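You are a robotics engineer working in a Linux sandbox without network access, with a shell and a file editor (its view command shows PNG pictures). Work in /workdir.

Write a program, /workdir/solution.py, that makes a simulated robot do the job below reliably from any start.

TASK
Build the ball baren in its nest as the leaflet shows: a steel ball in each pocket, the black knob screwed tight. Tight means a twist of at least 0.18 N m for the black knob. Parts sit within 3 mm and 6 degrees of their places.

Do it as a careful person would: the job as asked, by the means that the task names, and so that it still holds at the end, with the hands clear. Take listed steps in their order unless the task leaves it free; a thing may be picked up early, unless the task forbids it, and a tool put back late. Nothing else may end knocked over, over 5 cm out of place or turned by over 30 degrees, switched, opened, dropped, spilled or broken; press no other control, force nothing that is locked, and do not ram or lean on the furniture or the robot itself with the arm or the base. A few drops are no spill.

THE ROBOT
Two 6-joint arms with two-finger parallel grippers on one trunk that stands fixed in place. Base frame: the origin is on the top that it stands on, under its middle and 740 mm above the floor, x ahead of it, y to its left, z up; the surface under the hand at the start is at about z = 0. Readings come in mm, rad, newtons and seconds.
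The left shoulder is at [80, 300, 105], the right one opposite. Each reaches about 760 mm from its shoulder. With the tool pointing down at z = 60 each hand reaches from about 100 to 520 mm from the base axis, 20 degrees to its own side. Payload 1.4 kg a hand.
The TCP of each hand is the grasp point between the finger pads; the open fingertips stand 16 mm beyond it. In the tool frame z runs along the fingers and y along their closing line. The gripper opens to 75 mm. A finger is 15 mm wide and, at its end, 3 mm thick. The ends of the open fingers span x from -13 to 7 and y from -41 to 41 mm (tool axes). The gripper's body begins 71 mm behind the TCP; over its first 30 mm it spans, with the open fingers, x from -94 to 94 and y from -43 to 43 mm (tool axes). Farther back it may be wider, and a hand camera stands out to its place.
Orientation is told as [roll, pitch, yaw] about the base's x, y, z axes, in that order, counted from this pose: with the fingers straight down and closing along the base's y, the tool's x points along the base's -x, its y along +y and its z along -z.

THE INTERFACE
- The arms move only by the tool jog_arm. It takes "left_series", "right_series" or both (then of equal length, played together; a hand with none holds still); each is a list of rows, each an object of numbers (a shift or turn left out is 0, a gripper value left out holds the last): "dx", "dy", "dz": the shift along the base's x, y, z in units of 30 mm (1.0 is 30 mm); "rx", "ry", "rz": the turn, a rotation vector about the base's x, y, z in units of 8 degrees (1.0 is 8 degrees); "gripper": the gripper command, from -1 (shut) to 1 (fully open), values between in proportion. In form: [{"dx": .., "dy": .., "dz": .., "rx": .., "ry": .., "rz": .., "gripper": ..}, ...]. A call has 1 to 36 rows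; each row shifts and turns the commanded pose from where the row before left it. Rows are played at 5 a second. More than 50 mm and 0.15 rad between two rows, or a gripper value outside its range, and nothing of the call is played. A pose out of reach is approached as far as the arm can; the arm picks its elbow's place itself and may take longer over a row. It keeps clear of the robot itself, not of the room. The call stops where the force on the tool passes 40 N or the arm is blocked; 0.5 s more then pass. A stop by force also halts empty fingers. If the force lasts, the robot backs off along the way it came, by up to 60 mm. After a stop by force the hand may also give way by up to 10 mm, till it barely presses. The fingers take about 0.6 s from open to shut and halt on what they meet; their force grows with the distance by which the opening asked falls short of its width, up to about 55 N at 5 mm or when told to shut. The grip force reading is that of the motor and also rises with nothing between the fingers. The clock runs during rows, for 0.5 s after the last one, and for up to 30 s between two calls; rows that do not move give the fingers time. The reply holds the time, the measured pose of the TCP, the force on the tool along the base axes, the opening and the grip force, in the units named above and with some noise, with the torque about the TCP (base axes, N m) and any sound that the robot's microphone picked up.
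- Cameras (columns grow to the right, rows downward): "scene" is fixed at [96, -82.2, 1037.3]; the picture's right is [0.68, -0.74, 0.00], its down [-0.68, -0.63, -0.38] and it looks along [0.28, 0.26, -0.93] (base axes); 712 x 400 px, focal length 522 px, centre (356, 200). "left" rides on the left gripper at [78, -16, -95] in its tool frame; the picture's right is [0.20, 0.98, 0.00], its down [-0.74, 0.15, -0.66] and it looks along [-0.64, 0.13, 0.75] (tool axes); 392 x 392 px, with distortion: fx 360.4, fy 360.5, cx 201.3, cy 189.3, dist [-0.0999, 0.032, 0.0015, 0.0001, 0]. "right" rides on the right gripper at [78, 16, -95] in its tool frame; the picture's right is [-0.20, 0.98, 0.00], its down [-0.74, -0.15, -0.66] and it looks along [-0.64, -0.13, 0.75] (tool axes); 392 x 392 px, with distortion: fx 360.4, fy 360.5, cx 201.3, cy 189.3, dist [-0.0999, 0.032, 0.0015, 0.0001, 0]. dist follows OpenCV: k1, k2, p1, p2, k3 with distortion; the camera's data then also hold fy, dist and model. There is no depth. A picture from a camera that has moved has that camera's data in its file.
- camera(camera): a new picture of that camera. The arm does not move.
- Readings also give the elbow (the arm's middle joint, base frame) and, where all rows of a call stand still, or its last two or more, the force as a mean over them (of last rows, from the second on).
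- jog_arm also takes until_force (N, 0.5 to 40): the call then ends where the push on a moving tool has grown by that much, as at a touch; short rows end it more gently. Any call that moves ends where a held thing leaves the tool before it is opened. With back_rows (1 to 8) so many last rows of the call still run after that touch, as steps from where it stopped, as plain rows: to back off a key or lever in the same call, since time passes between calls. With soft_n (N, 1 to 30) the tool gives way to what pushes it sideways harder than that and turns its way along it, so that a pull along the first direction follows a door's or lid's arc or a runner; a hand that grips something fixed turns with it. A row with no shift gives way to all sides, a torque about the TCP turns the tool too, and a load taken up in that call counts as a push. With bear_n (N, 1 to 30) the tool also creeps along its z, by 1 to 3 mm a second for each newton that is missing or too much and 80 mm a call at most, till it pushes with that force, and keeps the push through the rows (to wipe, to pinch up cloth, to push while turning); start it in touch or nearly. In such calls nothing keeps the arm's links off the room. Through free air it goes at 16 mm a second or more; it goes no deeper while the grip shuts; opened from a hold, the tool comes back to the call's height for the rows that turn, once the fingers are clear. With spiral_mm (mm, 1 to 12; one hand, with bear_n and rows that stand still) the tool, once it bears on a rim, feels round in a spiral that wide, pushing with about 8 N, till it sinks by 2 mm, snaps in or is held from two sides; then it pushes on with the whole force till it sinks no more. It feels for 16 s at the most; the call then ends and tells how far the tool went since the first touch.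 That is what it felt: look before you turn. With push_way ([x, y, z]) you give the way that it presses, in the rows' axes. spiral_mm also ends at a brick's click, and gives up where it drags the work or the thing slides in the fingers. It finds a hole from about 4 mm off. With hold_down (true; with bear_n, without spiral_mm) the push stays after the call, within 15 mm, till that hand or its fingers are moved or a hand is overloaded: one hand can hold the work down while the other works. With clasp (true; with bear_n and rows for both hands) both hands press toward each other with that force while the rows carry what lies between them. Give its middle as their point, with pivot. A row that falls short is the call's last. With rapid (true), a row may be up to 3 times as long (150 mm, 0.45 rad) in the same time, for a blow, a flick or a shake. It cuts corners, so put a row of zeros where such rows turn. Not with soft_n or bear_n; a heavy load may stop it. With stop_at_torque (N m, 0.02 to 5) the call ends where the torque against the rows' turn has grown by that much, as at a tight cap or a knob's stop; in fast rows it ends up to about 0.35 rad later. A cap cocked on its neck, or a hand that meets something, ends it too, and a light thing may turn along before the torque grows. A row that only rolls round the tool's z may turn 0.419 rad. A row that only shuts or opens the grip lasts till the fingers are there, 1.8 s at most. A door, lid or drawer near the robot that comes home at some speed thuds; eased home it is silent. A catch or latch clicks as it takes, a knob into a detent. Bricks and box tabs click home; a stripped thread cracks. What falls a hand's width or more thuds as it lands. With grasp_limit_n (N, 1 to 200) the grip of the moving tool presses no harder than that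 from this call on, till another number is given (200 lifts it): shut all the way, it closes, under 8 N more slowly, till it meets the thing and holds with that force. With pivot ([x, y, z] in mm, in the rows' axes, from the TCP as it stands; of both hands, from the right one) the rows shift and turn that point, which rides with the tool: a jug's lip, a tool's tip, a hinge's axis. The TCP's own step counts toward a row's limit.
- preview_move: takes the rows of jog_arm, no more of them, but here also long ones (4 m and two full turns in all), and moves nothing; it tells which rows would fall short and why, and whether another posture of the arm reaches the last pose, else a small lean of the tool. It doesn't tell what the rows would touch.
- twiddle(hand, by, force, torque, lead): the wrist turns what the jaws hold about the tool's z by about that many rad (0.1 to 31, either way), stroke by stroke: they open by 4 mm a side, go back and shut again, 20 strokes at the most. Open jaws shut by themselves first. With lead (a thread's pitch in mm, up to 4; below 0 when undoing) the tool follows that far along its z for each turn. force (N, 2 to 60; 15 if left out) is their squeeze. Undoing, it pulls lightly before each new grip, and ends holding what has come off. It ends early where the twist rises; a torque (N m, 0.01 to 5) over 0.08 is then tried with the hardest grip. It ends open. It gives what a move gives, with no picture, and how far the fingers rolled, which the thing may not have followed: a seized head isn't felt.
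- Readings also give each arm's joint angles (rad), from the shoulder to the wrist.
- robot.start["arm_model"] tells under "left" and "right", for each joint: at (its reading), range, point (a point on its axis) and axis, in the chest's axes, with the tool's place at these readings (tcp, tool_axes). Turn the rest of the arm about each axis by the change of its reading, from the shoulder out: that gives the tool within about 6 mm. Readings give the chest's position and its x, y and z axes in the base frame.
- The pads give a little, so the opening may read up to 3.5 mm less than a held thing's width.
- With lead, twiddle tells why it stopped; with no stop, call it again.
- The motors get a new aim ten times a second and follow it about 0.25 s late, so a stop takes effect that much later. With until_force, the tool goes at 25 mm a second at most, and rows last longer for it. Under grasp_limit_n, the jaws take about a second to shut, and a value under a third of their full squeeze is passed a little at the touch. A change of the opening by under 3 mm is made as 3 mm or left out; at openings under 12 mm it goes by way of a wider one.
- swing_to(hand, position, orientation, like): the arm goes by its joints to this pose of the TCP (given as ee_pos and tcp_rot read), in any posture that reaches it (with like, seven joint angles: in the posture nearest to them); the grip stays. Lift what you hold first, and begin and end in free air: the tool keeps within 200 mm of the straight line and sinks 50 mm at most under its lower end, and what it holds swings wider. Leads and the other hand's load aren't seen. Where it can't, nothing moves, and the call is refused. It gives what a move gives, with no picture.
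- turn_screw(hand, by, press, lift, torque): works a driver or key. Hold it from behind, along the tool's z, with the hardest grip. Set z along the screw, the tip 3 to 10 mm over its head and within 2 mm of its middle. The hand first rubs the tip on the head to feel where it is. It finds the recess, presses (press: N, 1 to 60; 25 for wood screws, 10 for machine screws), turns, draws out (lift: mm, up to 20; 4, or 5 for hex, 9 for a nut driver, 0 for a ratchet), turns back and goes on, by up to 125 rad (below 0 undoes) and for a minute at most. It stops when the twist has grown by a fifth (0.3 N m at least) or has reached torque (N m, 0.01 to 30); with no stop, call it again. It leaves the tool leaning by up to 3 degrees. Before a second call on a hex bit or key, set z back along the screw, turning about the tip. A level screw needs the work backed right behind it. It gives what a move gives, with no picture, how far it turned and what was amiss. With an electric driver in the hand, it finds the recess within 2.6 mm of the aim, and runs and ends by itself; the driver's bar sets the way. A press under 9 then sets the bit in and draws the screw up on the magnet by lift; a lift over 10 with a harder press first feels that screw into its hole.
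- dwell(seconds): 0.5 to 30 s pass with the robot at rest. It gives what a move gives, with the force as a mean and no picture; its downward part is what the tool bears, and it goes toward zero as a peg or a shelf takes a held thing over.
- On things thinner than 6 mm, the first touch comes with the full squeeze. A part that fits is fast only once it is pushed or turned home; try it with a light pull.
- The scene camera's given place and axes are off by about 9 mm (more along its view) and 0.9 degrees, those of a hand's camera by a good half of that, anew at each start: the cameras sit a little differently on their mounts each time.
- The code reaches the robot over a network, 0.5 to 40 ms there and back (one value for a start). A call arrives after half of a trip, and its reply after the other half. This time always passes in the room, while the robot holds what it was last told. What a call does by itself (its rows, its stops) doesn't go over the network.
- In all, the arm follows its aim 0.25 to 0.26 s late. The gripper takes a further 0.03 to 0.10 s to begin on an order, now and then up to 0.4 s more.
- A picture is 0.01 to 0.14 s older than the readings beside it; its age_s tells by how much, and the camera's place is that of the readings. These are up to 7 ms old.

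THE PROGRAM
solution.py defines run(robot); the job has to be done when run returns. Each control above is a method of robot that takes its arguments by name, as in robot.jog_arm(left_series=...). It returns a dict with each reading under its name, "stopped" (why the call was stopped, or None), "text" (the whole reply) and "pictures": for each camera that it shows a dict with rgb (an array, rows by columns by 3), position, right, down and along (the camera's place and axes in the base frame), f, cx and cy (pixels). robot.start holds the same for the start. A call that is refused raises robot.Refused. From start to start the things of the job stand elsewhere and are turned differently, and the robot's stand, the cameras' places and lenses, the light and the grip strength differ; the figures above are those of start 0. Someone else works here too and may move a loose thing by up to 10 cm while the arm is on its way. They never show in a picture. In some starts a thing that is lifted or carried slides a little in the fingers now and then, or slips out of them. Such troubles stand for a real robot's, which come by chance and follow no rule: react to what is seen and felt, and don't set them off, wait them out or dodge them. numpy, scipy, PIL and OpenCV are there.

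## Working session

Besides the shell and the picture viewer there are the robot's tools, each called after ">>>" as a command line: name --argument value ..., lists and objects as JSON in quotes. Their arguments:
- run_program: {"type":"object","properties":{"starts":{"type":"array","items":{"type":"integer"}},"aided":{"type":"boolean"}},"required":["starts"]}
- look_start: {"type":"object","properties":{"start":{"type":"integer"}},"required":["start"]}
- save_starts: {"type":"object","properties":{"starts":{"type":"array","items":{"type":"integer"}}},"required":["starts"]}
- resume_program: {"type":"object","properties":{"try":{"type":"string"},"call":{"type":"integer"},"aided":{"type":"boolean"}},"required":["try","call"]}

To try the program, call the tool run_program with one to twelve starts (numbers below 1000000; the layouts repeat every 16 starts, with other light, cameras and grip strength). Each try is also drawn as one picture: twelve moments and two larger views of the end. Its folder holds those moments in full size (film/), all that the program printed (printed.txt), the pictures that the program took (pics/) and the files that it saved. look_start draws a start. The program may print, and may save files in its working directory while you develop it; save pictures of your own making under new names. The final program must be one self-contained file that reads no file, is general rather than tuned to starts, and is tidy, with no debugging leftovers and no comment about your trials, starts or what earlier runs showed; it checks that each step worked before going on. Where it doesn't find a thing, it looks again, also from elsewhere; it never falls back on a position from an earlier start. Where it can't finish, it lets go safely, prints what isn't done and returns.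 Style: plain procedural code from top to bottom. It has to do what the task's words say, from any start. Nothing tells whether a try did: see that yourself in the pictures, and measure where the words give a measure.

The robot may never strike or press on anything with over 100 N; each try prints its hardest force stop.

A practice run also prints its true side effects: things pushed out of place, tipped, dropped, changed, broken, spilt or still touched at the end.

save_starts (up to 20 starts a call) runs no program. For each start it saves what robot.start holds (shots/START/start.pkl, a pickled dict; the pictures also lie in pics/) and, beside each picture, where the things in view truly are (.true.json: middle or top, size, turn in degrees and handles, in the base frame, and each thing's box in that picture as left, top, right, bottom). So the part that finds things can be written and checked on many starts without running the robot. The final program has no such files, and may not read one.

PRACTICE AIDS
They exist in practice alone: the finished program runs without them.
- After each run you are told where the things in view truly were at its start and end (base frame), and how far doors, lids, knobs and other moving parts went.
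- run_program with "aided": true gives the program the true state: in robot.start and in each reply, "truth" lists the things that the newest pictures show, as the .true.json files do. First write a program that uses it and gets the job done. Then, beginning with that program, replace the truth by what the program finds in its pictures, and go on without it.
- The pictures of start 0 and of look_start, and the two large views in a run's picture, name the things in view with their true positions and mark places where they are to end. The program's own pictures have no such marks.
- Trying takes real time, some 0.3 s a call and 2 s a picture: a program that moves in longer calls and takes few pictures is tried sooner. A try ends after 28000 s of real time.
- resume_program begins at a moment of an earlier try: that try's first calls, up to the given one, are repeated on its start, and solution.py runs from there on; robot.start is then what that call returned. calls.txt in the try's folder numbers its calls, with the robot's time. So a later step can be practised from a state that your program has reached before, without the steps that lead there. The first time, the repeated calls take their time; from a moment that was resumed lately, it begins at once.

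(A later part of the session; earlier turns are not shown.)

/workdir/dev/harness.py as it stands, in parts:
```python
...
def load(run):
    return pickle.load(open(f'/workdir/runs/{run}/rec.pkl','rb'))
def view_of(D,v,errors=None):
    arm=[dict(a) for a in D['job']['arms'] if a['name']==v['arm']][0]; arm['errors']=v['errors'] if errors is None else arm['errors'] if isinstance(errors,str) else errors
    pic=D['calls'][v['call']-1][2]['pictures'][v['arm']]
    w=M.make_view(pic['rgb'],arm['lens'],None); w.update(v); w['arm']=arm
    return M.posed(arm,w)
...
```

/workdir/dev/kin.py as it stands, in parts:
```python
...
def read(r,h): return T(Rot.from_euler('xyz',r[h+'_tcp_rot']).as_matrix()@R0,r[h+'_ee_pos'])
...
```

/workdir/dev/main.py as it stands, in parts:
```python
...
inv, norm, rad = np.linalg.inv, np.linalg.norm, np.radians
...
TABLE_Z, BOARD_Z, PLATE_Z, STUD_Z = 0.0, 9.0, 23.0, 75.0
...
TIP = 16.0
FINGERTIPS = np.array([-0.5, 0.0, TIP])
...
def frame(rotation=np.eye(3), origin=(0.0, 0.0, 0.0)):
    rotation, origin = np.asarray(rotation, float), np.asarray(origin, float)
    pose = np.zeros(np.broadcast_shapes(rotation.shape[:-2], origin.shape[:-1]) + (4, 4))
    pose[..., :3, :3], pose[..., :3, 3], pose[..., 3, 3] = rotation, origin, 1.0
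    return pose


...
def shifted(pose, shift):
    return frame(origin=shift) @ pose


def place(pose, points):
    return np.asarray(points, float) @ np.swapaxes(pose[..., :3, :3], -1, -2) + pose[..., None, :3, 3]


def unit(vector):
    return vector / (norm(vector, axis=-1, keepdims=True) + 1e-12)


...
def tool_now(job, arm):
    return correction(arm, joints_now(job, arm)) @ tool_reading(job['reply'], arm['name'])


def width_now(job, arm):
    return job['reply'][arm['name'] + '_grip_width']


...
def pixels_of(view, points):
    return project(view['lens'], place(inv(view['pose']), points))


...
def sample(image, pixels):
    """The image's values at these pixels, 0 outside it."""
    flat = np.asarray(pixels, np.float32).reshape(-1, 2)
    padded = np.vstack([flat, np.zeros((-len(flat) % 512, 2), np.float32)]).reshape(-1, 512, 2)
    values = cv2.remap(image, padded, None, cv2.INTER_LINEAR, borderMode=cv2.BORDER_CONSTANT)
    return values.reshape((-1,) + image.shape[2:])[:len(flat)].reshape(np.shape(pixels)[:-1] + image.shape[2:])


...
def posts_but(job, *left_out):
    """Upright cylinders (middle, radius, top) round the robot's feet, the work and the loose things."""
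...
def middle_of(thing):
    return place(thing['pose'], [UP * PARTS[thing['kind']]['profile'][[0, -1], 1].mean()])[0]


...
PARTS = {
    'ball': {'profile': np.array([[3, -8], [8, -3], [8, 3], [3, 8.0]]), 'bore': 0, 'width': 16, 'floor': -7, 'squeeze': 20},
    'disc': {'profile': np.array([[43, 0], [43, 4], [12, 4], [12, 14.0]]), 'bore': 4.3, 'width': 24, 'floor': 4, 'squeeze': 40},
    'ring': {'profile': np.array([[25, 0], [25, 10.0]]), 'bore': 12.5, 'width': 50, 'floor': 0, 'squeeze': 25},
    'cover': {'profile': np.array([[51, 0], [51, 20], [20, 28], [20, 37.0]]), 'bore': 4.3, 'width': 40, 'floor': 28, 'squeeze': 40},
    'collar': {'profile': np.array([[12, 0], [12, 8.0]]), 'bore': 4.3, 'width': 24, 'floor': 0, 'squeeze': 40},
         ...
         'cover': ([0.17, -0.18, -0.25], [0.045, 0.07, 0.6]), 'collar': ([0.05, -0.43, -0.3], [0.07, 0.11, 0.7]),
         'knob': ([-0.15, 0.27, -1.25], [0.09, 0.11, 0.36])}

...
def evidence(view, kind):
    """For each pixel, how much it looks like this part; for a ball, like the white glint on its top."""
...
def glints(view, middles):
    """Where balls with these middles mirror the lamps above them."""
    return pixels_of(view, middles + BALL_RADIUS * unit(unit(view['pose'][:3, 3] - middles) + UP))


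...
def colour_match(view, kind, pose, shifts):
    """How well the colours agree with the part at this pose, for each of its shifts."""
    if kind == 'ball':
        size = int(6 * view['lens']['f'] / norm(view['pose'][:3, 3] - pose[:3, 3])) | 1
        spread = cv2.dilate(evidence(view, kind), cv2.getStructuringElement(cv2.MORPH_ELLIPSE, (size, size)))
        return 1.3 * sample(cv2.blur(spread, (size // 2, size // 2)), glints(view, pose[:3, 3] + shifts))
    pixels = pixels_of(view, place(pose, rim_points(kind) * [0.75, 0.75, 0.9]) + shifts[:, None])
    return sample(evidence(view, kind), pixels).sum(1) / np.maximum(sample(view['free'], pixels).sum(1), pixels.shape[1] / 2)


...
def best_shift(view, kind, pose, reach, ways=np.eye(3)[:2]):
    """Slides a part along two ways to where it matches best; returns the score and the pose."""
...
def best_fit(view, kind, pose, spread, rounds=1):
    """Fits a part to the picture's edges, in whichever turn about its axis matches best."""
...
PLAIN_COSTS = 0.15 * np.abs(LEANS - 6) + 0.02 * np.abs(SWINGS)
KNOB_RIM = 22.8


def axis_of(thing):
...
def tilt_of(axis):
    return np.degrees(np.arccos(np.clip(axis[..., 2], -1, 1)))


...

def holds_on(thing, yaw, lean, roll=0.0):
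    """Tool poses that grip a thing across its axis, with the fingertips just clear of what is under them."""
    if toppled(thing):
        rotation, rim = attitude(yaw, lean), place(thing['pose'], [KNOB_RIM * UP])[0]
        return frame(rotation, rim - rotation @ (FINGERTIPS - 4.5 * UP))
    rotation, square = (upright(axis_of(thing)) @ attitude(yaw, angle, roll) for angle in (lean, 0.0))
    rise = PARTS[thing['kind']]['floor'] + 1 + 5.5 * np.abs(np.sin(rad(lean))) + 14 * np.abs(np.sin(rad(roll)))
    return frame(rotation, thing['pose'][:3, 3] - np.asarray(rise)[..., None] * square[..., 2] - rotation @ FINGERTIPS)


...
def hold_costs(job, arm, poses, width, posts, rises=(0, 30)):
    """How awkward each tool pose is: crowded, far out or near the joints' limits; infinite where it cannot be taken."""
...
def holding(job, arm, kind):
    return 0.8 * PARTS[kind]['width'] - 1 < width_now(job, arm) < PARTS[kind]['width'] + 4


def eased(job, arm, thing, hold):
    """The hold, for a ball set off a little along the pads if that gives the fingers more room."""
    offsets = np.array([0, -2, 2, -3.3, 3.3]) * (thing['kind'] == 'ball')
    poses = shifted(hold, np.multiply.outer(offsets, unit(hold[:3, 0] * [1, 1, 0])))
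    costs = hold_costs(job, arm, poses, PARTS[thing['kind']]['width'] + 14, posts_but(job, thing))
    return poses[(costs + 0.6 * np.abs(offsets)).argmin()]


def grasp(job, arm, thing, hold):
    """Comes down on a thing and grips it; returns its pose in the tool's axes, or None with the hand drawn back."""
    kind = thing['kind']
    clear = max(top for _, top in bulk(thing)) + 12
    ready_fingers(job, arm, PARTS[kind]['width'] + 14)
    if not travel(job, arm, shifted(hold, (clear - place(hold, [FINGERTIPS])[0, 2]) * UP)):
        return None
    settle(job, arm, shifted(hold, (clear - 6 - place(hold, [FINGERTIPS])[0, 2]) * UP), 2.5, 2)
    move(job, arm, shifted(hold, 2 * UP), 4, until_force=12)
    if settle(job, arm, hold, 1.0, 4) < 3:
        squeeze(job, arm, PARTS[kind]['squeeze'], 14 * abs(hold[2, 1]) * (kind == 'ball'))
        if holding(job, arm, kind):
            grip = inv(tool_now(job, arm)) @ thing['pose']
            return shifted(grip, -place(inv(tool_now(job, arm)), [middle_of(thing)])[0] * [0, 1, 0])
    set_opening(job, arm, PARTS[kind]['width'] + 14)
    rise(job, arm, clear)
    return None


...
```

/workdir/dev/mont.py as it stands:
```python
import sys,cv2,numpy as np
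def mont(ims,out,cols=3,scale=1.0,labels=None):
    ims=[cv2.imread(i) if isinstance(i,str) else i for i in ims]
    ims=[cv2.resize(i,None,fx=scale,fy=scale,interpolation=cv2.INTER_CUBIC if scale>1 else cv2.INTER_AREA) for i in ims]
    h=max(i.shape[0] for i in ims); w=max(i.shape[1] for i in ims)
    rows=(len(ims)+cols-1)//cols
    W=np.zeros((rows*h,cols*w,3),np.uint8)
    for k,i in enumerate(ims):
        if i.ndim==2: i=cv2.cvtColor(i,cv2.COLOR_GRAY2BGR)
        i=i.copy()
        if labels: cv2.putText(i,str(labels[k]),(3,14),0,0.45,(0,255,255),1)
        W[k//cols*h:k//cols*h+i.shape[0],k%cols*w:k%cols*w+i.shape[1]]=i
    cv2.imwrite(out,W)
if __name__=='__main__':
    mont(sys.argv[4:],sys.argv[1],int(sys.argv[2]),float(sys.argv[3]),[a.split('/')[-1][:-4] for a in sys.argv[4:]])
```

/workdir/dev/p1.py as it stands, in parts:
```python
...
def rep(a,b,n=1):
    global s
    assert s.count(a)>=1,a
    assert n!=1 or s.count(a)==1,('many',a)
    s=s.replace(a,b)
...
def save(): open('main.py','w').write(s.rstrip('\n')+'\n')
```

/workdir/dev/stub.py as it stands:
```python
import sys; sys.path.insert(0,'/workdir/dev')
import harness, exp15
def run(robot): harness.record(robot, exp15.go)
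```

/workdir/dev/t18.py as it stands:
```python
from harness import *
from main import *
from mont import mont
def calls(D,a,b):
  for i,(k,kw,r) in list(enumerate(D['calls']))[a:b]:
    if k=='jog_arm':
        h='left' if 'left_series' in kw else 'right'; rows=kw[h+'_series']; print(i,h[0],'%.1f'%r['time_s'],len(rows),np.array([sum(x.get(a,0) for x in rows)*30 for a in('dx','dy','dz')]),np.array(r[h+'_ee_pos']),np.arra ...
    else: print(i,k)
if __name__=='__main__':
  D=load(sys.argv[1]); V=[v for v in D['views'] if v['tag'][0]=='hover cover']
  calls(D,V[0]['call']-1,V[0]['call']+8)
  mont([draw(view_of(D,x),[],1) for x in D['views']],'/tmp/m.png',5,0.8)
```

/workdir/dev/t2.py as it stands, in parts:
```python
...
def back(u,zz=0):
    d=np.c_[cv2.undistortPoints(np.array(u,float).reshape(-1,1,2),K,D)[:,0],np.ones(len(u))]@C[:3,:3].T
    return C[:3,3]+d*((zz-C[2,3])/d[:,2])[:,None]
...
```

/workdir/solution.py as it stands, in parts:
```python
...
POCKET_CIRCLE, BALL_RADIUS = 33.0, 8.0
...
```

```bash
cd /workdir/dev; cat > t50.py <<'E'
from t18 import *
import glob
rows=[];ims=[]
for p in sorted(glob.glob('../runs/*/rec.pkl')):
    run=p.split('/')[2]
    if int(run[:3])<26: continue
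    D=pickle.load(open(p,'rb'))
    import re
    L=open(p.replace('rec.pkl','log.txt')).read()
    for m in re.finditer(r'(\d+) examine (\w+) (True|False) ball \[\s*(-?\d+)\s+(-?\d+)\s+(-?\d+)\] t0 s(\S+) err \[(.*?)\]',L):
        c=int(m[1]); mid=np.array([float(m[i]) for i in (4,5,6)]); err=norm(np.array(m[8].split(),float)[:2])
        V=[v for v in D['views'] if v['call']==c]
        if not V: continue
        try: v=view_of(D,V[0])
        except Exception as e: continue
        s,pose=best_shift(v,'ball',frame(origin=mid),1.5 if m[3]=='True' else 9); s,pose=best_fit(v,'ball',pose,[1,1,.1,.1,.1,.1])
        g=colour_match(v,'ball',pose,np.zeros((1,3)))[0]
        rows.append((run,c,m[3],mid,err,s,g))
        if g<.6 or s<.85 or err>9:
            px=pixels_of(v,[pose[:3,3]])[0].astype(int); im=np.pad(v['rgb'][...,::-1],((50,50),(50,50),(0,0)))
            x,y=np.clip(px,0,391); ims.append((cv2.resize(im[y:y+100,x:x+100],None,fx=2,fy=2),'%s %d e%.0f s%.2f g%.2f'%(run[-2:],c,err,s,g)))
G=np.array([(r[5],r[6]) for r in rows if r[4]<9]); print(len(G),np.percentile(G,[0,2,5,25,50],axis=0).round(2).tolist())
mont([i for i,_ in ims],'/tmp/m.png',6,1,[l for _,l in ims])
E
python3 t50.py
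```

```text
Traceback (most recent call last):
  File "/workdir/dev/t50.py", line 9, in <module>
    L=open(p.replace('rec.pkl','log.txt')).read()
      ~~~~^^^^^^^^^^^^^^^^^^^^^^^^^^^^^^^^
FileNotFoundError: [Errno 2] No such file or directory: '../runs/028_start2/log.txt'
```

View /tmp/m.png

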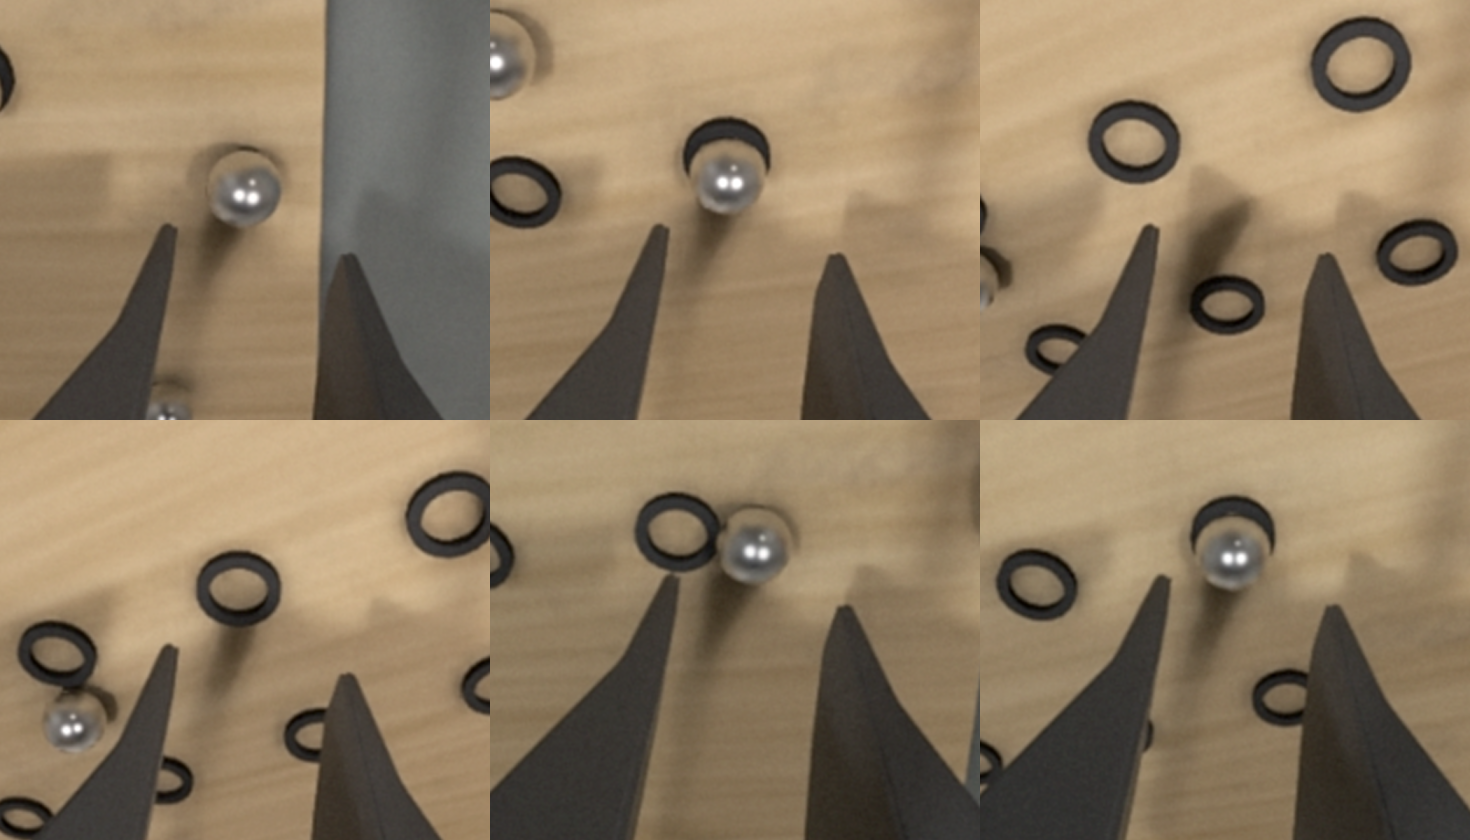

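```bash
cd /workdir/dev; sed -i "s/if int(run\[:3\])<26: continue/if int(run[:3])<26 or not os.path.exists(p.replace('rec.pkl','log.txt')): continue/" t50.py; python3 t50.py
```

```text
103 [[0.1, 0.0], [0.42, 0.33], [0.73, 0.39], [1.08, 1.3], [1.16, 1.3]]
```

View /tmp/m.png

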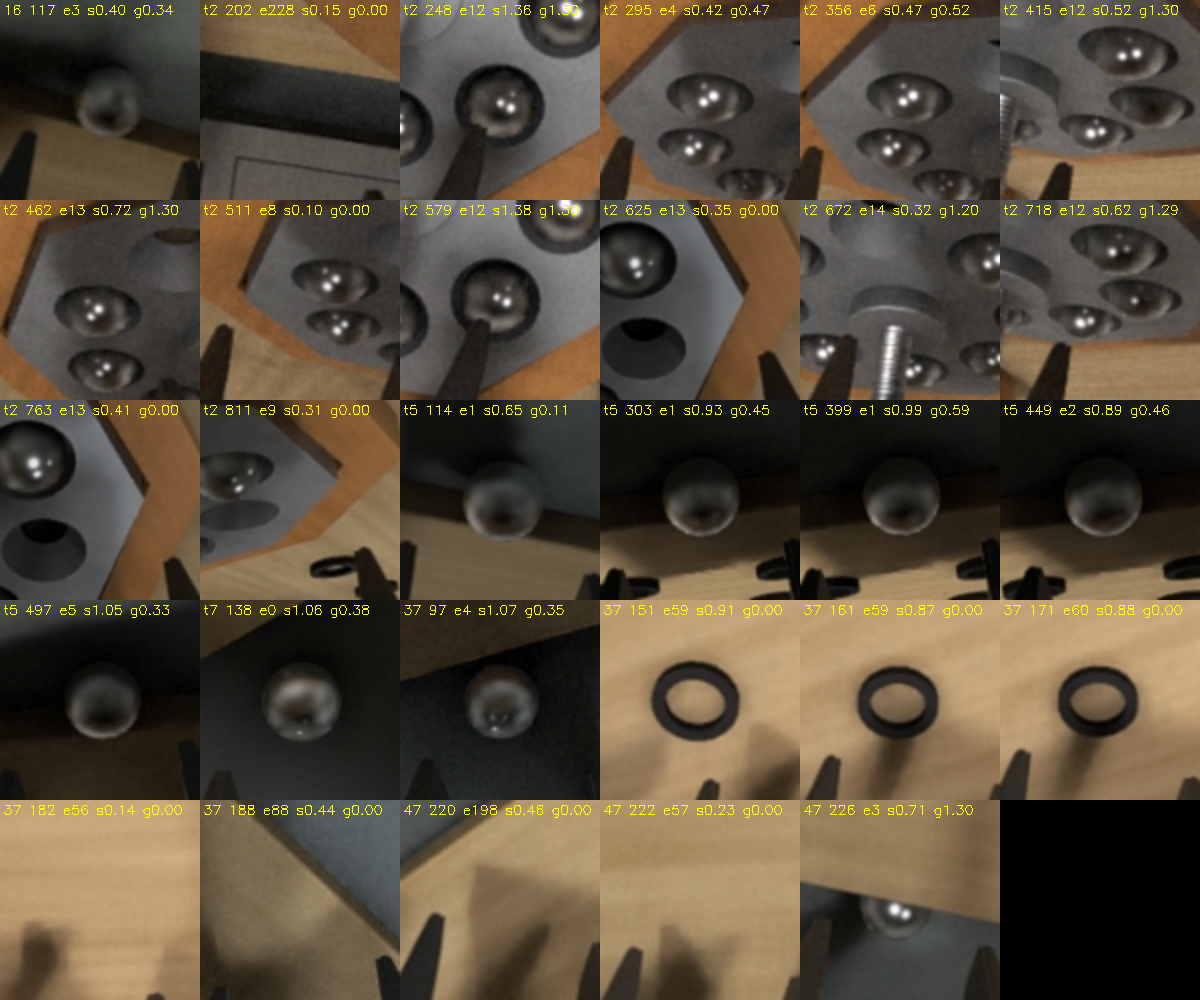

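```bash
cd /workdir/dev; for k in disc ring cover collar knob; do echo $k $(grep -h "grasp $k \[" ../runs/02[3-9]*/log.txt ../runs/03*/log.txt | awk '{print $NF}' | sort | tr '\n' ' '); done; grep -h "grasp ball" ../runs/029*/log.txt ../runs/030*/log.txt; cat p1.py; cat e.py | head -20
```

```text
disc w21.3 w22.3 w22.4 w22.4 w22.4 w22.5 w22.6 w22.9 w22.9 w22.9 w22.9
ring w43.5 w44.0 w44.2 w44.4 w44.4 w44.5 w44.7 w44.9 w45.0 w45.0 w45.0
cover w38.0 w38.1 w38.4 w38.5 w38.6 w38.8 w38.9 w38.9 w38.9 w39.0 w39.0
collar w21.2 w21.3 w21.3 w21.6 w21.6 w22.1 w22.3 w22.4 w22.5 w22.6 w22.7 w22.8
knob w42.3 w42.4 w42.4 w42.5 w42.6 w42.6 w42.6 w42.6 w42.7 w42.8 w42.8 w42.9 w42.9 w43.0 w43.0 w43.1
172 grasp ball None w30.5
186 grasp ball None w30.5
209 grasp ball None w30.5
172 grasp ball [-4.7  0.  12.2] w14.9
import re
s=open('main.py').read()
def rep(a,b,n=1):
    global s
    assert s.count(a)>=1,a
    assert n!=1 or s.count(a)==1,('many',a)
    s=s.replace(a,b)
def fn(name,new):
    """replace a whole top-level function"""
    global s
    m=re.search(r'^def %s\(.*?(?=^\S|\Z)'%name,s.replace('\ndef %s('%name,'\ndef %s('%name),re.S|re.M) if 0 else None
    i=s.index('\ndef %s('%name)+1
    j=re.search(r'\n\n\n(?=\S)|\Z',s[i:]).start()+i
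    s=s[:i]+new.strip('\n')+s[j:] if new.strip() else s[:i]+s[j+3:]
def save(): open('main.py','w').write(s.rstrip('\n')+'\n')
exec(open('p1.py').read())
rep('''            poses += [(frame(upright(axis), [*origin[:2], level - lowest]), odds, spread) for level in heights]
''','''            poses += [(frame(upright(axis), [*origin[:2], level - lowest]), odds, tilted if level > PLATE_Z else spread)
                      for level in heights]
''')
rep('''        job['things'] += [thing for thing in found if thing['score'] > 0.5][-1:]
''','''        job['things'] += [thing for thing in found if thing['score'] > 0.5 and norm(middle_of(thing)[:2]) > 80][-1:]
''')
rep("& (room_between(posts_but(job, job, *job['things']), points + 4 * UP) > 0)","& (norm(points[..., :2], axis=-1) > 80)\n    usable &= room_between(posts_but(job, job, *job['things']), points + 4 * UP) > 0")
save()
```

```bash
cd /workdir/dev; cp main.py main_033.py; cat > e.py <<'E'
exec(open('p1.py').read())
rep("""         'knob': ([-0.15, 0.27, -1.25], [0.09, 0.11, 0.36])}""","""         'knob': ([-0.15, 0.27, -1.25], [0.09, 0.11, 0.36]), 'wood': ([0, 0, 0], [0.06, 0.1, 0.6])}""")
rep("""        return 1.3 * sample(cv2.blur(spread, (size // 2, size // 2)), glints(view, pose[:3, 3] + shifts))
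""","""        hollow = sample(cv2.blur(evidence(view, 'wood'), (size // 2, size // 2)), pixels_of(view, pose[:3, 3] + shifts))
        return 1.3 * (sample(cv2.blur(spread, (size // 2, size // 2)), glints(view, pose[:3, 3] + shifts)) - hollow)
""")
rep("""KNOB_RIM = 22.8
""","""KNOB_RIM = 22.8
REST_HEIGHT = 2.0
""")
rep('''def holds_on(thing, yaw, lean, roll=0.0):
''','''def floor_of(thing):
    """The height in a thing's axes that the fingertips stay above: the board has fixed rests for the balls."""
    among_rests = thing['kind'] == 'ball' and thing['pose'][2, 3] > BOARD_Z + 4
    return PARTS[thing['kind']]['floor'] + 0.8 * REST_HEIGHT * among_rests + 1.2 * thing.get('snags', 0)


def holds_on(thing, yaw, lean, roll=0.0):
''')
rep("rise = PARTS[thing['kind']]['floor'] + 1 +","rise = floor_of(thing) + 1 +")
rep('''    """The hold, for a ball set off a little along the pads if that gives the fingers more room."""
    offsets = np.array([0, -2, 2, -3.3, 3.3]) * (thing['kind'] == 'ball')
    poses = shifted(hold, np.multiply.outer(offsets, unit(hold[:3, 0] * [1, 1, 0])))
    costs = hold_costs(job, arm, poses, PARTS[thing['kind']]['width'] + 14, posts_but(job, thing))
    return poses[(costs + 0.6 * np.abs(offsets)).argmin()]
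''','''    """The hold, for a ball set off a little along the pads if that gives the fingers more room or more of the ball."""
    offsets = np.array([0, -2, 2, -3.3, 3.3]) * (thing['kind'] == 'ball')
    poses = shifted(hold, np.multiply.outer(offsets, unit(hold[:3, 0] * [1, 1, 0])))
    costs = hold_costs(job, arm, poses, PARTS[thing['kind']]['width'] + 14, posts_but(job, thing))
    shallow = np.maximum(place(inv(poses), [middle_of(thing)])[:, 0, 2] + 3.2 - TIP, 0)
    return poses[(costs + 0.6 * np.abs(offsets) + 3 * shallow).argmin()]
''')
rep('''        if holding(job, arm, kind):
            grip = inv(tool_now(job, arm)) @ thing['pose']
''','''        if PARTS[kind]['floor'] < REST_HEIGHT and width_now(job, arm) > PARTS[kind]['width'] - 0.3:
            thing['snags'] = thing.get('snags', 0) + 1
        elif holding(job, arm, kind):
            grip = inv(tool_now(job, arm)) @ thing['pose']
''')
rep('''    """Comes down on a thing and grips it; returns its pose in the tool's axes, or None with the hand drawn back."""
''','''    """Comes down on a thing and grips it; returns its pose in the tool's axes, or None with the hand drawn back.

    Low fingers that stay too wide have caught a rest, and would lift the board."""
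''')
save()
E
python3 e.py; python3 t50.py
```

```text
103 [[0.1, -0.0], [0.42, 0.21], [0.67, 0.35], [1.06, 1.28], [1.15, 1.3]]
```

View /tmp/m.png

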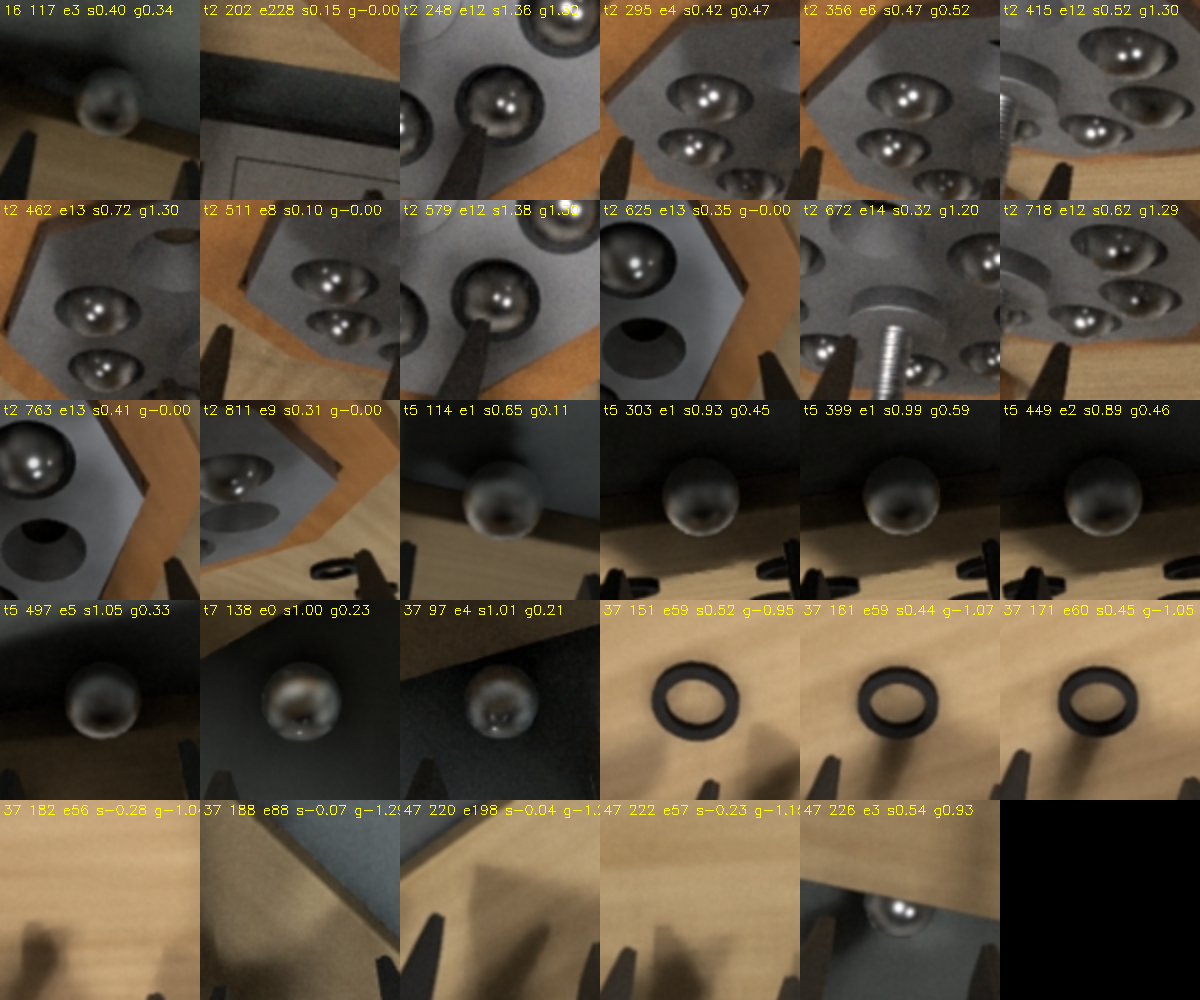

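```bash
cd /workdir/dev; sed 's/exp15/exp16/g' stub.py > ../solution.py
```

```text
(no output)
```

>>> run_program --starts '[37,47,7,16]' --aided true

```text
start 37: the program ran to its end; ended at 419 s after 238 calls; force stops 0; side effects: none; picture: runs/035_start37/film.png
truly, at the start (base frame, mm): steel ball middle [238.0, -10.0, 17.0], turned 146.0 degrees; steel ball middle [293.0, -23.0, 17.0], turned -157.0 degrees; steel ball middle [224.0, 135.0, 8.0], turned -159.0 degrees; steel ball middle [306.0, 122.0, 17.0], turned 154.0 degrees; steel ball middle [446.0, 187.0, 17.0], turned 169.0 degrees; steel ball middle [342.0, 159.0, 17.0], turned 115.0 degrees; steel ball middle [368.0, 213.0, 17.0], turned 85.0 degrees; steel ball middle [469.0, 238.0, 8.0], turned 139.0 degrees; white thrust disc middle [470.0, -86.0, 16.0], turned -70.0 degrees; red cushion ring middle [508.0, 177.0, 14.0], turned 40.0 degrees; beech cover middle [453.0, -266.0, 28.0], turned 134.0 degrees; brass collar middle [269.0, -123.0, 13.0], turned -80.0 degrees; black knob middle [167.0, -181.0, 16.0], turned 2.0 degrees; ball plate middle [350.0, -110.0, 44.0], turned -90.0 degrees; baren work board middle [375.0, -110.0, 10.0], turned -90.0 degrees; ball baren leaflet middle [638.0, -110.0, 133.0], turned -90.0 degrees
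truly, at the end (base frame, mm): steel ball middle [351.0, -143.0, 20.0], turned 41.0 degrees; steel ball middle [350.0, -77.0, 20.0], turned -150.0 degrees; steel ball middle [383.0, -110.0, 20.0], turned 38.0 degrees; steel ball middle [317.0, -110.0, 20.0], turned 64.0 degrees; steel ball middle [327.0, -134.0, 20.0], turned 155.0 degrees; steel ball middle [374.0, -87.0, 20.0], turned 103.0 degrees; steel ball middle [327.0, -87.0, 20.0], turned 36.0 degrees; steel ball middle [374.0, -133.0, 20.0], turned -11.0 degrees; white thrust disc middle [470.0, -86.0, 16.0], turned -70.0 degrees; red cushion ring middle [508.0, 177.0, 14.0], turned 40.0 degrees; beech cover middle [453.0, -266.0, 28.0], turned 134.0 degrees; brass collar middle [269.0, -123.0, 13.0], turned -80.0 degrees; black knob middle [167.0, -181.0, 16.0], turned 2.0 degrees; ball plate middle [350.0, -110.0, 44.0], turned -90.0 degrees; baren work board middle [375.0, -110.0, 10.0], turned -90.0 degrees; yellow t-shirt middle [472.0, -597.0, 35.0], its own corners (two of the hem, then the upper outer ends) [[395.0, -604.0, 5.0], [467.0, -595.0, 6.0], [523.0, -698.0, 5.0], [418.0, -522.0, 5.0]], the middle of its top edge [558.0, -621.0, 9.0], 21% lying open
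Stopped: dev stop, filled. Not in place: disc, ring, cover, collar, knob.
cpu 39 s

start 47: the program ran to its end; ended at 395 s after 241 calls; force stops 0; side effects: none; picture: runs/035_start47/film.png
truly, at the start (base frame, mm): steel ball middle [214.0, 71.0, 17.0], turned -157.0 degrees; steel ball middle [207.0, 144.0, 17.0], turned -89.0 degrees; steel ball middle [240.0, 209.0, 17.0], turned -90.0 degrees; steel ball middle [477.0, 203.0, 8.0], turned 154.0 degrees; steel ball middle [421.0, 196.0, 17.0], turned -164.0 degrees; steel ball middle [268.0, 49.0, 17.0], turned -44.0 degrees; steel ball middle [293.0, 226.0, 17.0], turned -130.0 degrees; white thrust disc middle [344.0, 80.0, 16.0], turned -96.0 degrees; red cushion ring middle [287.0, 301.0, 10.0], turned 117.0 degrees; beech cover middle [405.0, -281.0, 28.0], turned 160.0 degrees; black knob middle [121.0, -147.0, 16.0], turned 33.0 degrees; baren work board middle [325.0, -60.0, 10.0], turned -90.0 degrees; ball plate middle [300.0, -60.0, 44.0], turned -90.0 degrees; washing tub middle [420.0, -560.0, 43.0], turned -90.0 degrees; ball baren leaflet middle [588.0, -60.0, 133.0], turned -90.0 degrees
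truly, at the end (base frame, mm): steel ball middle [267.0, -60.0, 20.0], turned -87.0 degrees; steel ball middle [300.0, -27.0, 20.0], turned 10.0 degrees; steel ball middle [300.0, -93.0, 20.0], turned -108.0 degrees; steel ball middle [323.0, -37.0, 20.0], turned -149.0 degrees; steel ball middle [277.0, -37.0, 20.0], turned 20.0 degrees; steel ball middle [323.0, -83.0, 20.0], turned -173.0 degrees; steel ball middle [333.0, -60.0, 20.0], turned -47.0 degrees; steel ball middle [277.0, -83.0, 20.0], turned 146.0 degrees; white thrust disc middle [344.0, 80.0, 16.0], turned -96.0 degrees; red cushion ring middle [287.0, 301.0, 10.0], turned 117.0 degrees; beech cover middle [405.0, -281.0, 28.0], turned 159.0 degrees; brass collar middle [219.0, -307.0, 13.0], turned 73.0 degrees; black knob middle [121.0, -147.0, 16.0], turned 33.0 degrees; yellow t-shirt middle [422.0, -547.0, 35.0], its own corners (two of the hem, then the upper outer ends) [[345.0, -554.0, 5.0], [417.0, -545.0, 6.0], [473.0, -648.0, 5.0], [368.0, -472.0, 5.0]], the middle of its top edge [508.0, -571.0, 9.0], 21% lying open; washing tub middle [420.0, -560.0, 43.0], turned -90.0 degrees; ball plate middle [300.0, -60.0, 44.0], turned -90.0 degrees
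183 grasp ball None w30.4
Stopped: dev stop, filled. Not in place: disc, ring, cover, collar, knob.
cpu 33 s

start 7: the program ran to its end; ended at 401 s after 243 calls; force stops 0; side effects: none; picture: runs/035_start7/film.png
truly, at the start (base frame, mm): steel ball middle [149.0, 160.0, 8.0], turned 169.0 degrees; steel ball middle [197.0, 135.0, 17.0], turned -101.0 degrees; steel ball middle [240.0, 211.0, 17.0], turned -90.0 degrees; steel ball middle [203.0, 196.0, 17.0], turned 179.0 degrees; steel ball middle [272.0, 168.0, 17.0], turned -38.0 degrees; steel ball middle [407.0, 224.0, 17.0], turned 166.0 degrees; steel ball middle [166.0, 64.0, 8.0], turned 138.0 degrees; steel ball middle [346.0, 341.0, 8.0], turned -50.0 degrees; white thrust disc middle [419.0, 155.0, 16.0], turned -94.0 degrees; red cushion ring middle [406.0, 316.0, 14.0], turned 172.0 degrees; beech cover middle [306.0, -142.0, 28.0], turned 114.0 degrees; brass collar middle [206.0, -212.0, 13.0], turned -25.0 degrees; black knob middle [113.0, -73.0, 16.0], turned -27.0 degrees; yellow t-shirt middle [422.0, -497.0, 35.0], its own corners (two of the hem, then the upper outer ends) [[345.0, -504.0, 5.0], [417.0, -495.0, 6.0], [473.0, -598.0, 5.0], [368.0, -422.0, 5.0]], the middle of its top edge [508.0, -521.0, 9.0], 21% lying open; washing tub middle [420.0, -510.0, 43.0], turned -90.0 degrees; baren work board middle [325.0, -10.0, 10.0], turned -90.0 degrees
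truly, at the end (base frame, mm): steel ball middle [323.0, 13.0, 20.0], turned 159.0 degrees; steel ball middle [333.0, -10.0, 20.0], turned -90.0 degrees; steel ball middle [267.0, -10.0, 20.0], turned -158.0 degrees; steel ball middle [277.0, 13.0, 20.0], turned 141.0 degrees; steel ball middle [277.0, -33.0, 20.0], turned -99.0 degrees; steel ball middle [323.0, -33.0, 20.0], turned 114.0 degrees; steel ball middle [300.0, 23.0, 20.0], turned -166.0 degrees; steel ball middle [300.0, -43.0, 20.0], turned 121.0 degrees; white thrust disc middle [419.0, 155.0, 16.0], turned -94.0 degrees; red cushion ring middle [406.0, 316.0, 14.0], turned 172.0 degrees; beech cover middle [306.0, -142.0, 28.0], turned 114.0 degrees; brass collar middle [206.0, -212.0, 13.0], turned -25.0 degrees; black knob middle [113.0, -73.0, 16.0], turned -27.0 degrees; yellow t-shirt middle [422.0, -497.0, 35.0], its own corners (two of the hem, then the upper outer ends) [[345.0, -504.0, 5.0], [417.0, -495.0, 6.0], [473.0, -598.0, 5.0], [368.0, -422.0, 5.0]], the middle of its top edge [508.0, -521.0, 9.0], 21% lying open; washing tub middle [420.0, -510.0, 43.0], turned -90.0 degrees; ball plate middle [300.0, -10.0, 44.0], turned -90.0 degrees
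130 grasp ball None w30.4
Stopped: dev stop, filled. Not in place: disc, ring, cover, collar, knob.
cpu 37 s

start 16: the program ran to its end; ended at 392 s after 234 calls; force stops 0; side effects: none; picture: runs/035_start16/film.png
truly, at the start (base frame, mm): steel ball middle [224.0, 239.0, 8.0], turned -55.0 degrees; steel ball middle [290.0, 263.0, 17.0], turned -90.0 degrees; steel ball middle [322.0, 314.0, 17.0], turned -113.0 degrees; steel ball middle [251.0, 285.0, 17.0], turned 150.0 degrees; steel ball middle [323.0, 203.0, 17.0], turned -148.0 degrees; steel ball middle [373.0, 342.0, 17.0], turned 34.0 degrees; steel ball middle [374.0, 446.0, 8.0], turned -168.0 degrees; steel ball middle [392.0, 378.0, 17.0], turned 176.0 degrees; white thrust disc middle [441.0, 199.0, 16.0], turned 177.0 degrees; red cushion ring middle [432.0, 452.0, 10.0], turned 104.0 degrees; brass collar middle [215.0, -45.0, 4.0], turned 78.0 degrees; black knob middle [157.0, 135.0, 16.0], turned -71.0 degrees; yellow t-shirt middle [472.0, -397.0, 35.0], its own corners (two of the hem, then the upper outer ends) [[395.0, -404.0, 5.0], [467.0, -395.0, 6.0], [523.0, -498.0, 5.0], [418.0, -322.0, 5.0]], the middle of its top edge [558.0, -421.0, 9.0], 21% lying open; washing tub middle [470.0, -410.0, 43.0], turned -90.0 degrees; ball plate middle [350.0, 90.0, 44.0], turned -90.0 degrees; baren work board middle [375.0, 90.0, 10.0], turned -90.0 degrees
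truly, at the end (base frame, mm): steel ball middle [327.0, 113.0, 20.0], turned -91.0 degrees; steel ball middle [350.0, 57.0, 20.0], turned -104.0 degrees; steel ball middle [373.0, 113.0, 20.0], turned -87.0 degrees; steel ball middle [373.0, 67.0, 20.0], turned 89.0 degrees; steel ball middle [383.0, 90.0, 20.0], turned -147.0 degrees; steel ball middle [327.0, 67.0, 20.0], turned -10.0 degrees; steel ball middle [317.0, 90.0, 20.0], turned -3.0 degrees; steel ball middle [350.0, 123.0, 20.0], turned 67.0 degrees; white thrust disc middle [441.0, 199.0, 16.0], turned 177.0 degrees; red cushion ring middle [432.0, 452.0, 10.0], turned 104.0 degrees; beech cover middle [446.0, -120.0, 28.0], turned -116.0 degrees; black knob middle [157.0, 135.0, 16.0], turned -71.0 degrees; yellow t-shirt middle [472.0, -397.0, 35.0], its own corners (two of the hem, then the upper outer ends) [[395.0, -404.0, 5.0], [467.0, -395.0, 6.0], [523.0, -498.0, 5.0], [418.0, -322.0, 5.0]], the middle of its top edge [558.0, -421.0, 9.0], 21% lying open; washing tub middle [470.0, -410.0, 43.0], turned -90.0 degrees; ball plate middle [350.0, 90.0, 44.0], turned -90.0 degrees; baren work board middle [375.0, 90.0, 10.0], turned -90.0 degrees
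105 grasp ball None w30.2
174 play ['left hand out of reach, approached as far as the arm can']
Stopped: dev stop, filled. Not in place: disc, ring, cover, collar, knob.
cpu 37 s
```

```bash
cd /workdir; cp dev/main.py solution.py; for r in runs/035*; do echo $r; grep -E "grasp|False|play|settle|aside" $r/log.txt | cut -c1-120; done
```

```text
runs/035_start16
86 grasp ball [-0.8  0.  10.8] w14.8
105 grasp ball None w30.2
112 grasp ball [-0.6  0.  11.7] w14.8
128 grasp ball [ 0.7  0.  10.2] w14.8
144 grasp ball [-0.4  0.  10.9] w14.8
159 grasp ball [-0.5  0.  10. ] w14.8
174 play ['left hand out of reach, approached as far as the arm can']
182 grasp ball [-3.7  0.  12.3] w14.8
202 grasp ball [ 1.3  0.  11.6] w14.8
218 grasp ball [-0.5  0.  10.6] w14.8
runs/035_start37
88 grasp ball [-1.3  0.  10.8] w15.0
109 grasp ball [-0.8  0.  11.4] w14.6
126 grasp ball [-0.4  0.  10.7] w14.6
142 grasp ball [-0.7  0.  11.7] w14.6
160 grasp ball [-0.1  0.  11.5] w14.6
181 settle 1.7
182 grasp ball [-2.4  0.  10.2] w15.0
202 grasp ball [ 1.4  0.  10.8] w14.6
221 grasp ball [1.2 0.  9.3] w15.0
runs/035_start47
85 grasp ball [ 0.2  0.  12.3] w14.7
113 grasp ball [-0.8  0.   9.1] w14.7
129 grasp ball [-1.4 -0.  10.9] w14.7
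145 grasp ball [-0.8 -0.  12.2] w14.7
161 grasp ball [ 0.1  0.  11. ] w14.7
183 grasp ball None w30.4
192 grasp ball [ 0.8 -0.  13.2] w14.7
208 grasp ball [-0.7  0.  10.6] w14.7
225 grasp ball [ 2.4 -0.  10.3] w14.7
runs/035_start7
91 grasp ball [-1.  0. 10.] w14.7
109 grasp ball [-0.5 -0.  10.5] w14.7
130 grasp ball None w30.4
138 grasp ball [ 0.4  0.  12.8] w14.7
157 grasp ball [-0.2  0.   9.7] w14.8
176 grasp ball [-1.7  0.  10.6] w14.7
193 grasp ball [-0.3  0.  11.1] w14.7
208 grasp ball [-0.4  0.  11.4] w14.7
228 grasp ball [ 0.1  0.  11.5] w14.7
```

```bash
cd /workdir/dev; python3 - <<'E'
from t18 import *
for run,c in (('035_start16',105),('035_start47',183),('035_start7',130)):
    D=load(run); print(run)
    for i in range(c-8,c+9):
        k,kw,r=D['calls'][i]
        if k!='jog_arm': print(i,k); continue
        h='left' if 'left_series' in kw else 'right'; arm=[a for a in D['job']['arms'] if a['name']==h][0]
        T=tool_now({'reply':r},arm); rows=kw[h+'_series']
        print(i,h[0],np.array([sum(x.get(a,0) for x in rows)*30 for a in('dx','dy','dz')]),place(T,[FINGERTIPS])[0],'tilt %.0f'%tilt_of(-T[:3,2]),np.array(r[h+'_force']),r[h+'_grip_width'])
E
```

```text
035_start16
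97 l [-0.5 -0.  -5.8] [293.1 264.6  29.6] tilt 2 [-4.1 -0.1  0.2] 29.6
98 l [  0.2   0.4 -15. ] [293.3 265.1  14.6] tilt 0 [ 0.1  0.  -0.3] 29.6
99 l [ 0.7 -0.1 -2. ] [295.2 265.3  12.7] tilt 0 [-4.3  0.9 -0.1] 29.6
100 l [-1.2 -0.4 -0.1] [295.  265.1  12.9] tilt 0 [ 1.1  0.2 -0.2] 29.6
101 l [-1.1 -0.2 -0.3] [293.6 265.2  12.2] tilt 1 [ 2.7 -0.6 -0.7] 29.6
102 l [0 0 0] [293.  264.4  12. ] tilt 1 [ 1.8  1.2 -0.2] 18.2
103 l [0 0 0] [293.  264.4  12. ] tilt 1 [0.8 0.4 0.9] 30.2
104 l [ 0.3  0.2 24.9] [295.5 264.8  34.9] tilt 0 [ 0.5  0.1 -2.8] 30.2
105 l [ 0.1 -1.   5.9] [296.  261.6  41.4] tilt 0 [ 2.6 -0.7 -2. ] 30.2
106 camera
107 l [-3.3  3.  -4.4] [290.3 265.3  37.8] tilt 0 [ 4.5 -1.2  0.5] 30.2
108 l [ 2.6 -1.1 -6.8] [293.7 264.3  32.6] tilt 0 [0.2 0.3 2.1] 30.2
109 l [ -0.8  -0.2 -16.6] [293.4 264.2  17.2] tilt 0 [-0.8  0.7  1.6] 30.2
110 l [-0.2 -0.  -3.3] [292.5 264.7  13.2] tilt 1 [-3.9  0.3 -0.3] 30.2
111 l [0 0 0] [293.  264.3  12.8] tilt 1 [ 4.1 -0.4  0. ] 14.8
112 l [ 0.3  0.1 19.9] [295.2 263.6  31. ] tilt 0 [ 0.3  0.2 -3.1] 14.8
113 l [  57.5 -203.4   21. ] [351.8  60.   52.5] tilt 5 [ 0.2 -0.9  2.2] 14.8
035_start47
175 l [ 1.2  1.3 -5.2] [229.9 210.4  37.1] tilt 0 [-1.2 -1.   2. ] 29.8
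176 l [ 0.  -0.7 -6.1] [230.7 209.8  31.2] tilt 0 [ 0.4 -0.7  1.8] 29.8
177 l [ -0.8  -0.1 -16.7] [229.3 210.9  13.8] tilt 0 [0.6 0.  1.3] 29.8
178 l [ 0.8 -1.1 -1.3] [229.8 209.8  11.6] tilt 1 [-4.   1.5 -0.9] 29.8
179 l [0.2 0.1 1.1] [230.3 209.4  12.6] tilt 0 [ 2.4 -1.3  0.8] 29.8
180 l [0 0 0] [231.3 209.6  12.6] tilt 0 [-3.2  1.5  0. ] 16.3
181 l [0 0 0] [230.7 208.9  12.6] tilt 0 [-2.   2.8 -1.3] 30.4
182 l [ 0.2  0.3 24.4] [231.6 208.2  36.5] tilt 0 [ 0.4  1.  -3. ] 30.4
183 l [3.6 2.8 4.6] [236.3 210.1  41.6] tilt 0 [ 3.4 -1.4 -0.1] 30.4
184 camera
185 l [-5.8  1.5 -4.7] [229.2 211.7  37.8] tilt 0 [ 4.6 -1.5 -0.2] 30.4
186 l [ 1.   0.1 -6.7] [228.4 213.2  31.2] tilt 0 [ 1.5 -1.2  1.4] 30.4
187 l [ 2.  -1.6 -0.2] [230.6 211.5  29.9] tilt 1 [-2.3  1.3 -1.4] 30.4
188 l [ -0.4   0.1 -14.1] [230.4 211.6  16.2] tilt 0 [ 3.9 -1.8  1. ] 30.4
189 l [ 0.2  0.1 -2.5] [229.8 212.8  13.3] tilt 1 [-2.1 -0.3 -0.1] 30.4
190 l [ 0.6 -1.1  0.6] [230.3 211.4  13.8] tilt 1 [-2.   1.  -2.1] 30.4
191 l [0 0 0] [231.7 210.2  14.2] tilt 0 [0.5 1.4 0.4] 14.7
035_start7
122 l [ 0.3 -0.5 -5.1] [250.  214.3  30.9] tilt 2 [-2.9  1.6 -1.2] 29.7
123 l [ -1.2  -0.1 -16.5] [250.5 213.9  15.3] tilt 0 [0.3 0.4 2.2] 29.7
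124 l [-0.9  0.1 -2.6] [248.7 213.9  13.5] tilt 1 [-0.2  1.4  1.8] 29.7
125 l [ 0.7  0.2 -0.9] [248.5 213.9  11.7] tilt 1 [-1.2  0.7  0.6] 29.7
126 l [0.8 0.3 0.9] [249.6 213.8  12.1] tilt 1 [-3.   1.4 -0.3] 29.7
127 l [0 0 0] [250.  213.6  12.3] tilt 1 [-2.8  0.8 -0.2] 16.4
128 l [0 0 0] [250.  213.3  12.4] tilt 1 [ 3.6 -1.4  0.6] 30.4
129 l [ 0.2  0.1 24.6] [250.6 214.1  35.9] tilt 1 [-0.3 -0.5 -2.5] 30.4
130 l [ 1.6 -2.9  3.7] [252.5 209.1  40. ] tilt 0 [ 2.9 -1.   0.7] 30.4
131 camera
132 l [-3.6  4.  -3.2] [248.6 213.8  38. ] tilt 0 [ 3.2 -0.9  0.8] 30.4
133 l [ 0.1 -0.6 -7. ] [247.4 214.1  32.3] tilt 0 [1.3 0.3 1.3] 30.4
134 l [  1.2  -1.  -16.5] [247.8 213.8  16.1] tilt 0 [ 1.2 -0.4  2.6] 30.4
135 l [ 1.2 -0.7 -2.2] [248.4 213.8  12.5] tilt 1 [-2.1  2.2 -0.5] 30.4
136 l [ 0.4 -0.5  1.2] [249.1 213.6  13.3] tilt 1 [ 1.  -1.  -2.2] 30.4
137 l [0 0 0] [249.2 212.4  13.8] tilt 0 [0. 1. 0.] 14.7
138 l [ 0.2  0.1 20. ] [252.4 212.2  32.5] tilt 0 [-0.7  1.  -2.3] 14.7
```

```bash
cd /workdir/dev; cat > e.py <<'E'
exec(open('p1.py').read())
rep("REST_HEIGHT = 2.0","REST_HEIGHT = 3.0")
rep("""    return PARTS[thing['kind']]['floor'] + 0.8 * REST_HEIGHT * among_rests + 1.2 * thing.get('snags', 0)
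""","""    return (REST_HEIGHT - BALL_RADIUS if among_rests else PARTS[thing['kind']]['floor']) + thing.get('snags', 0)
""")
save()
E
python3 e.py; sed 's/exp15/exp12/g' stub.py > ../solution.py
```

```text
(no output)
```

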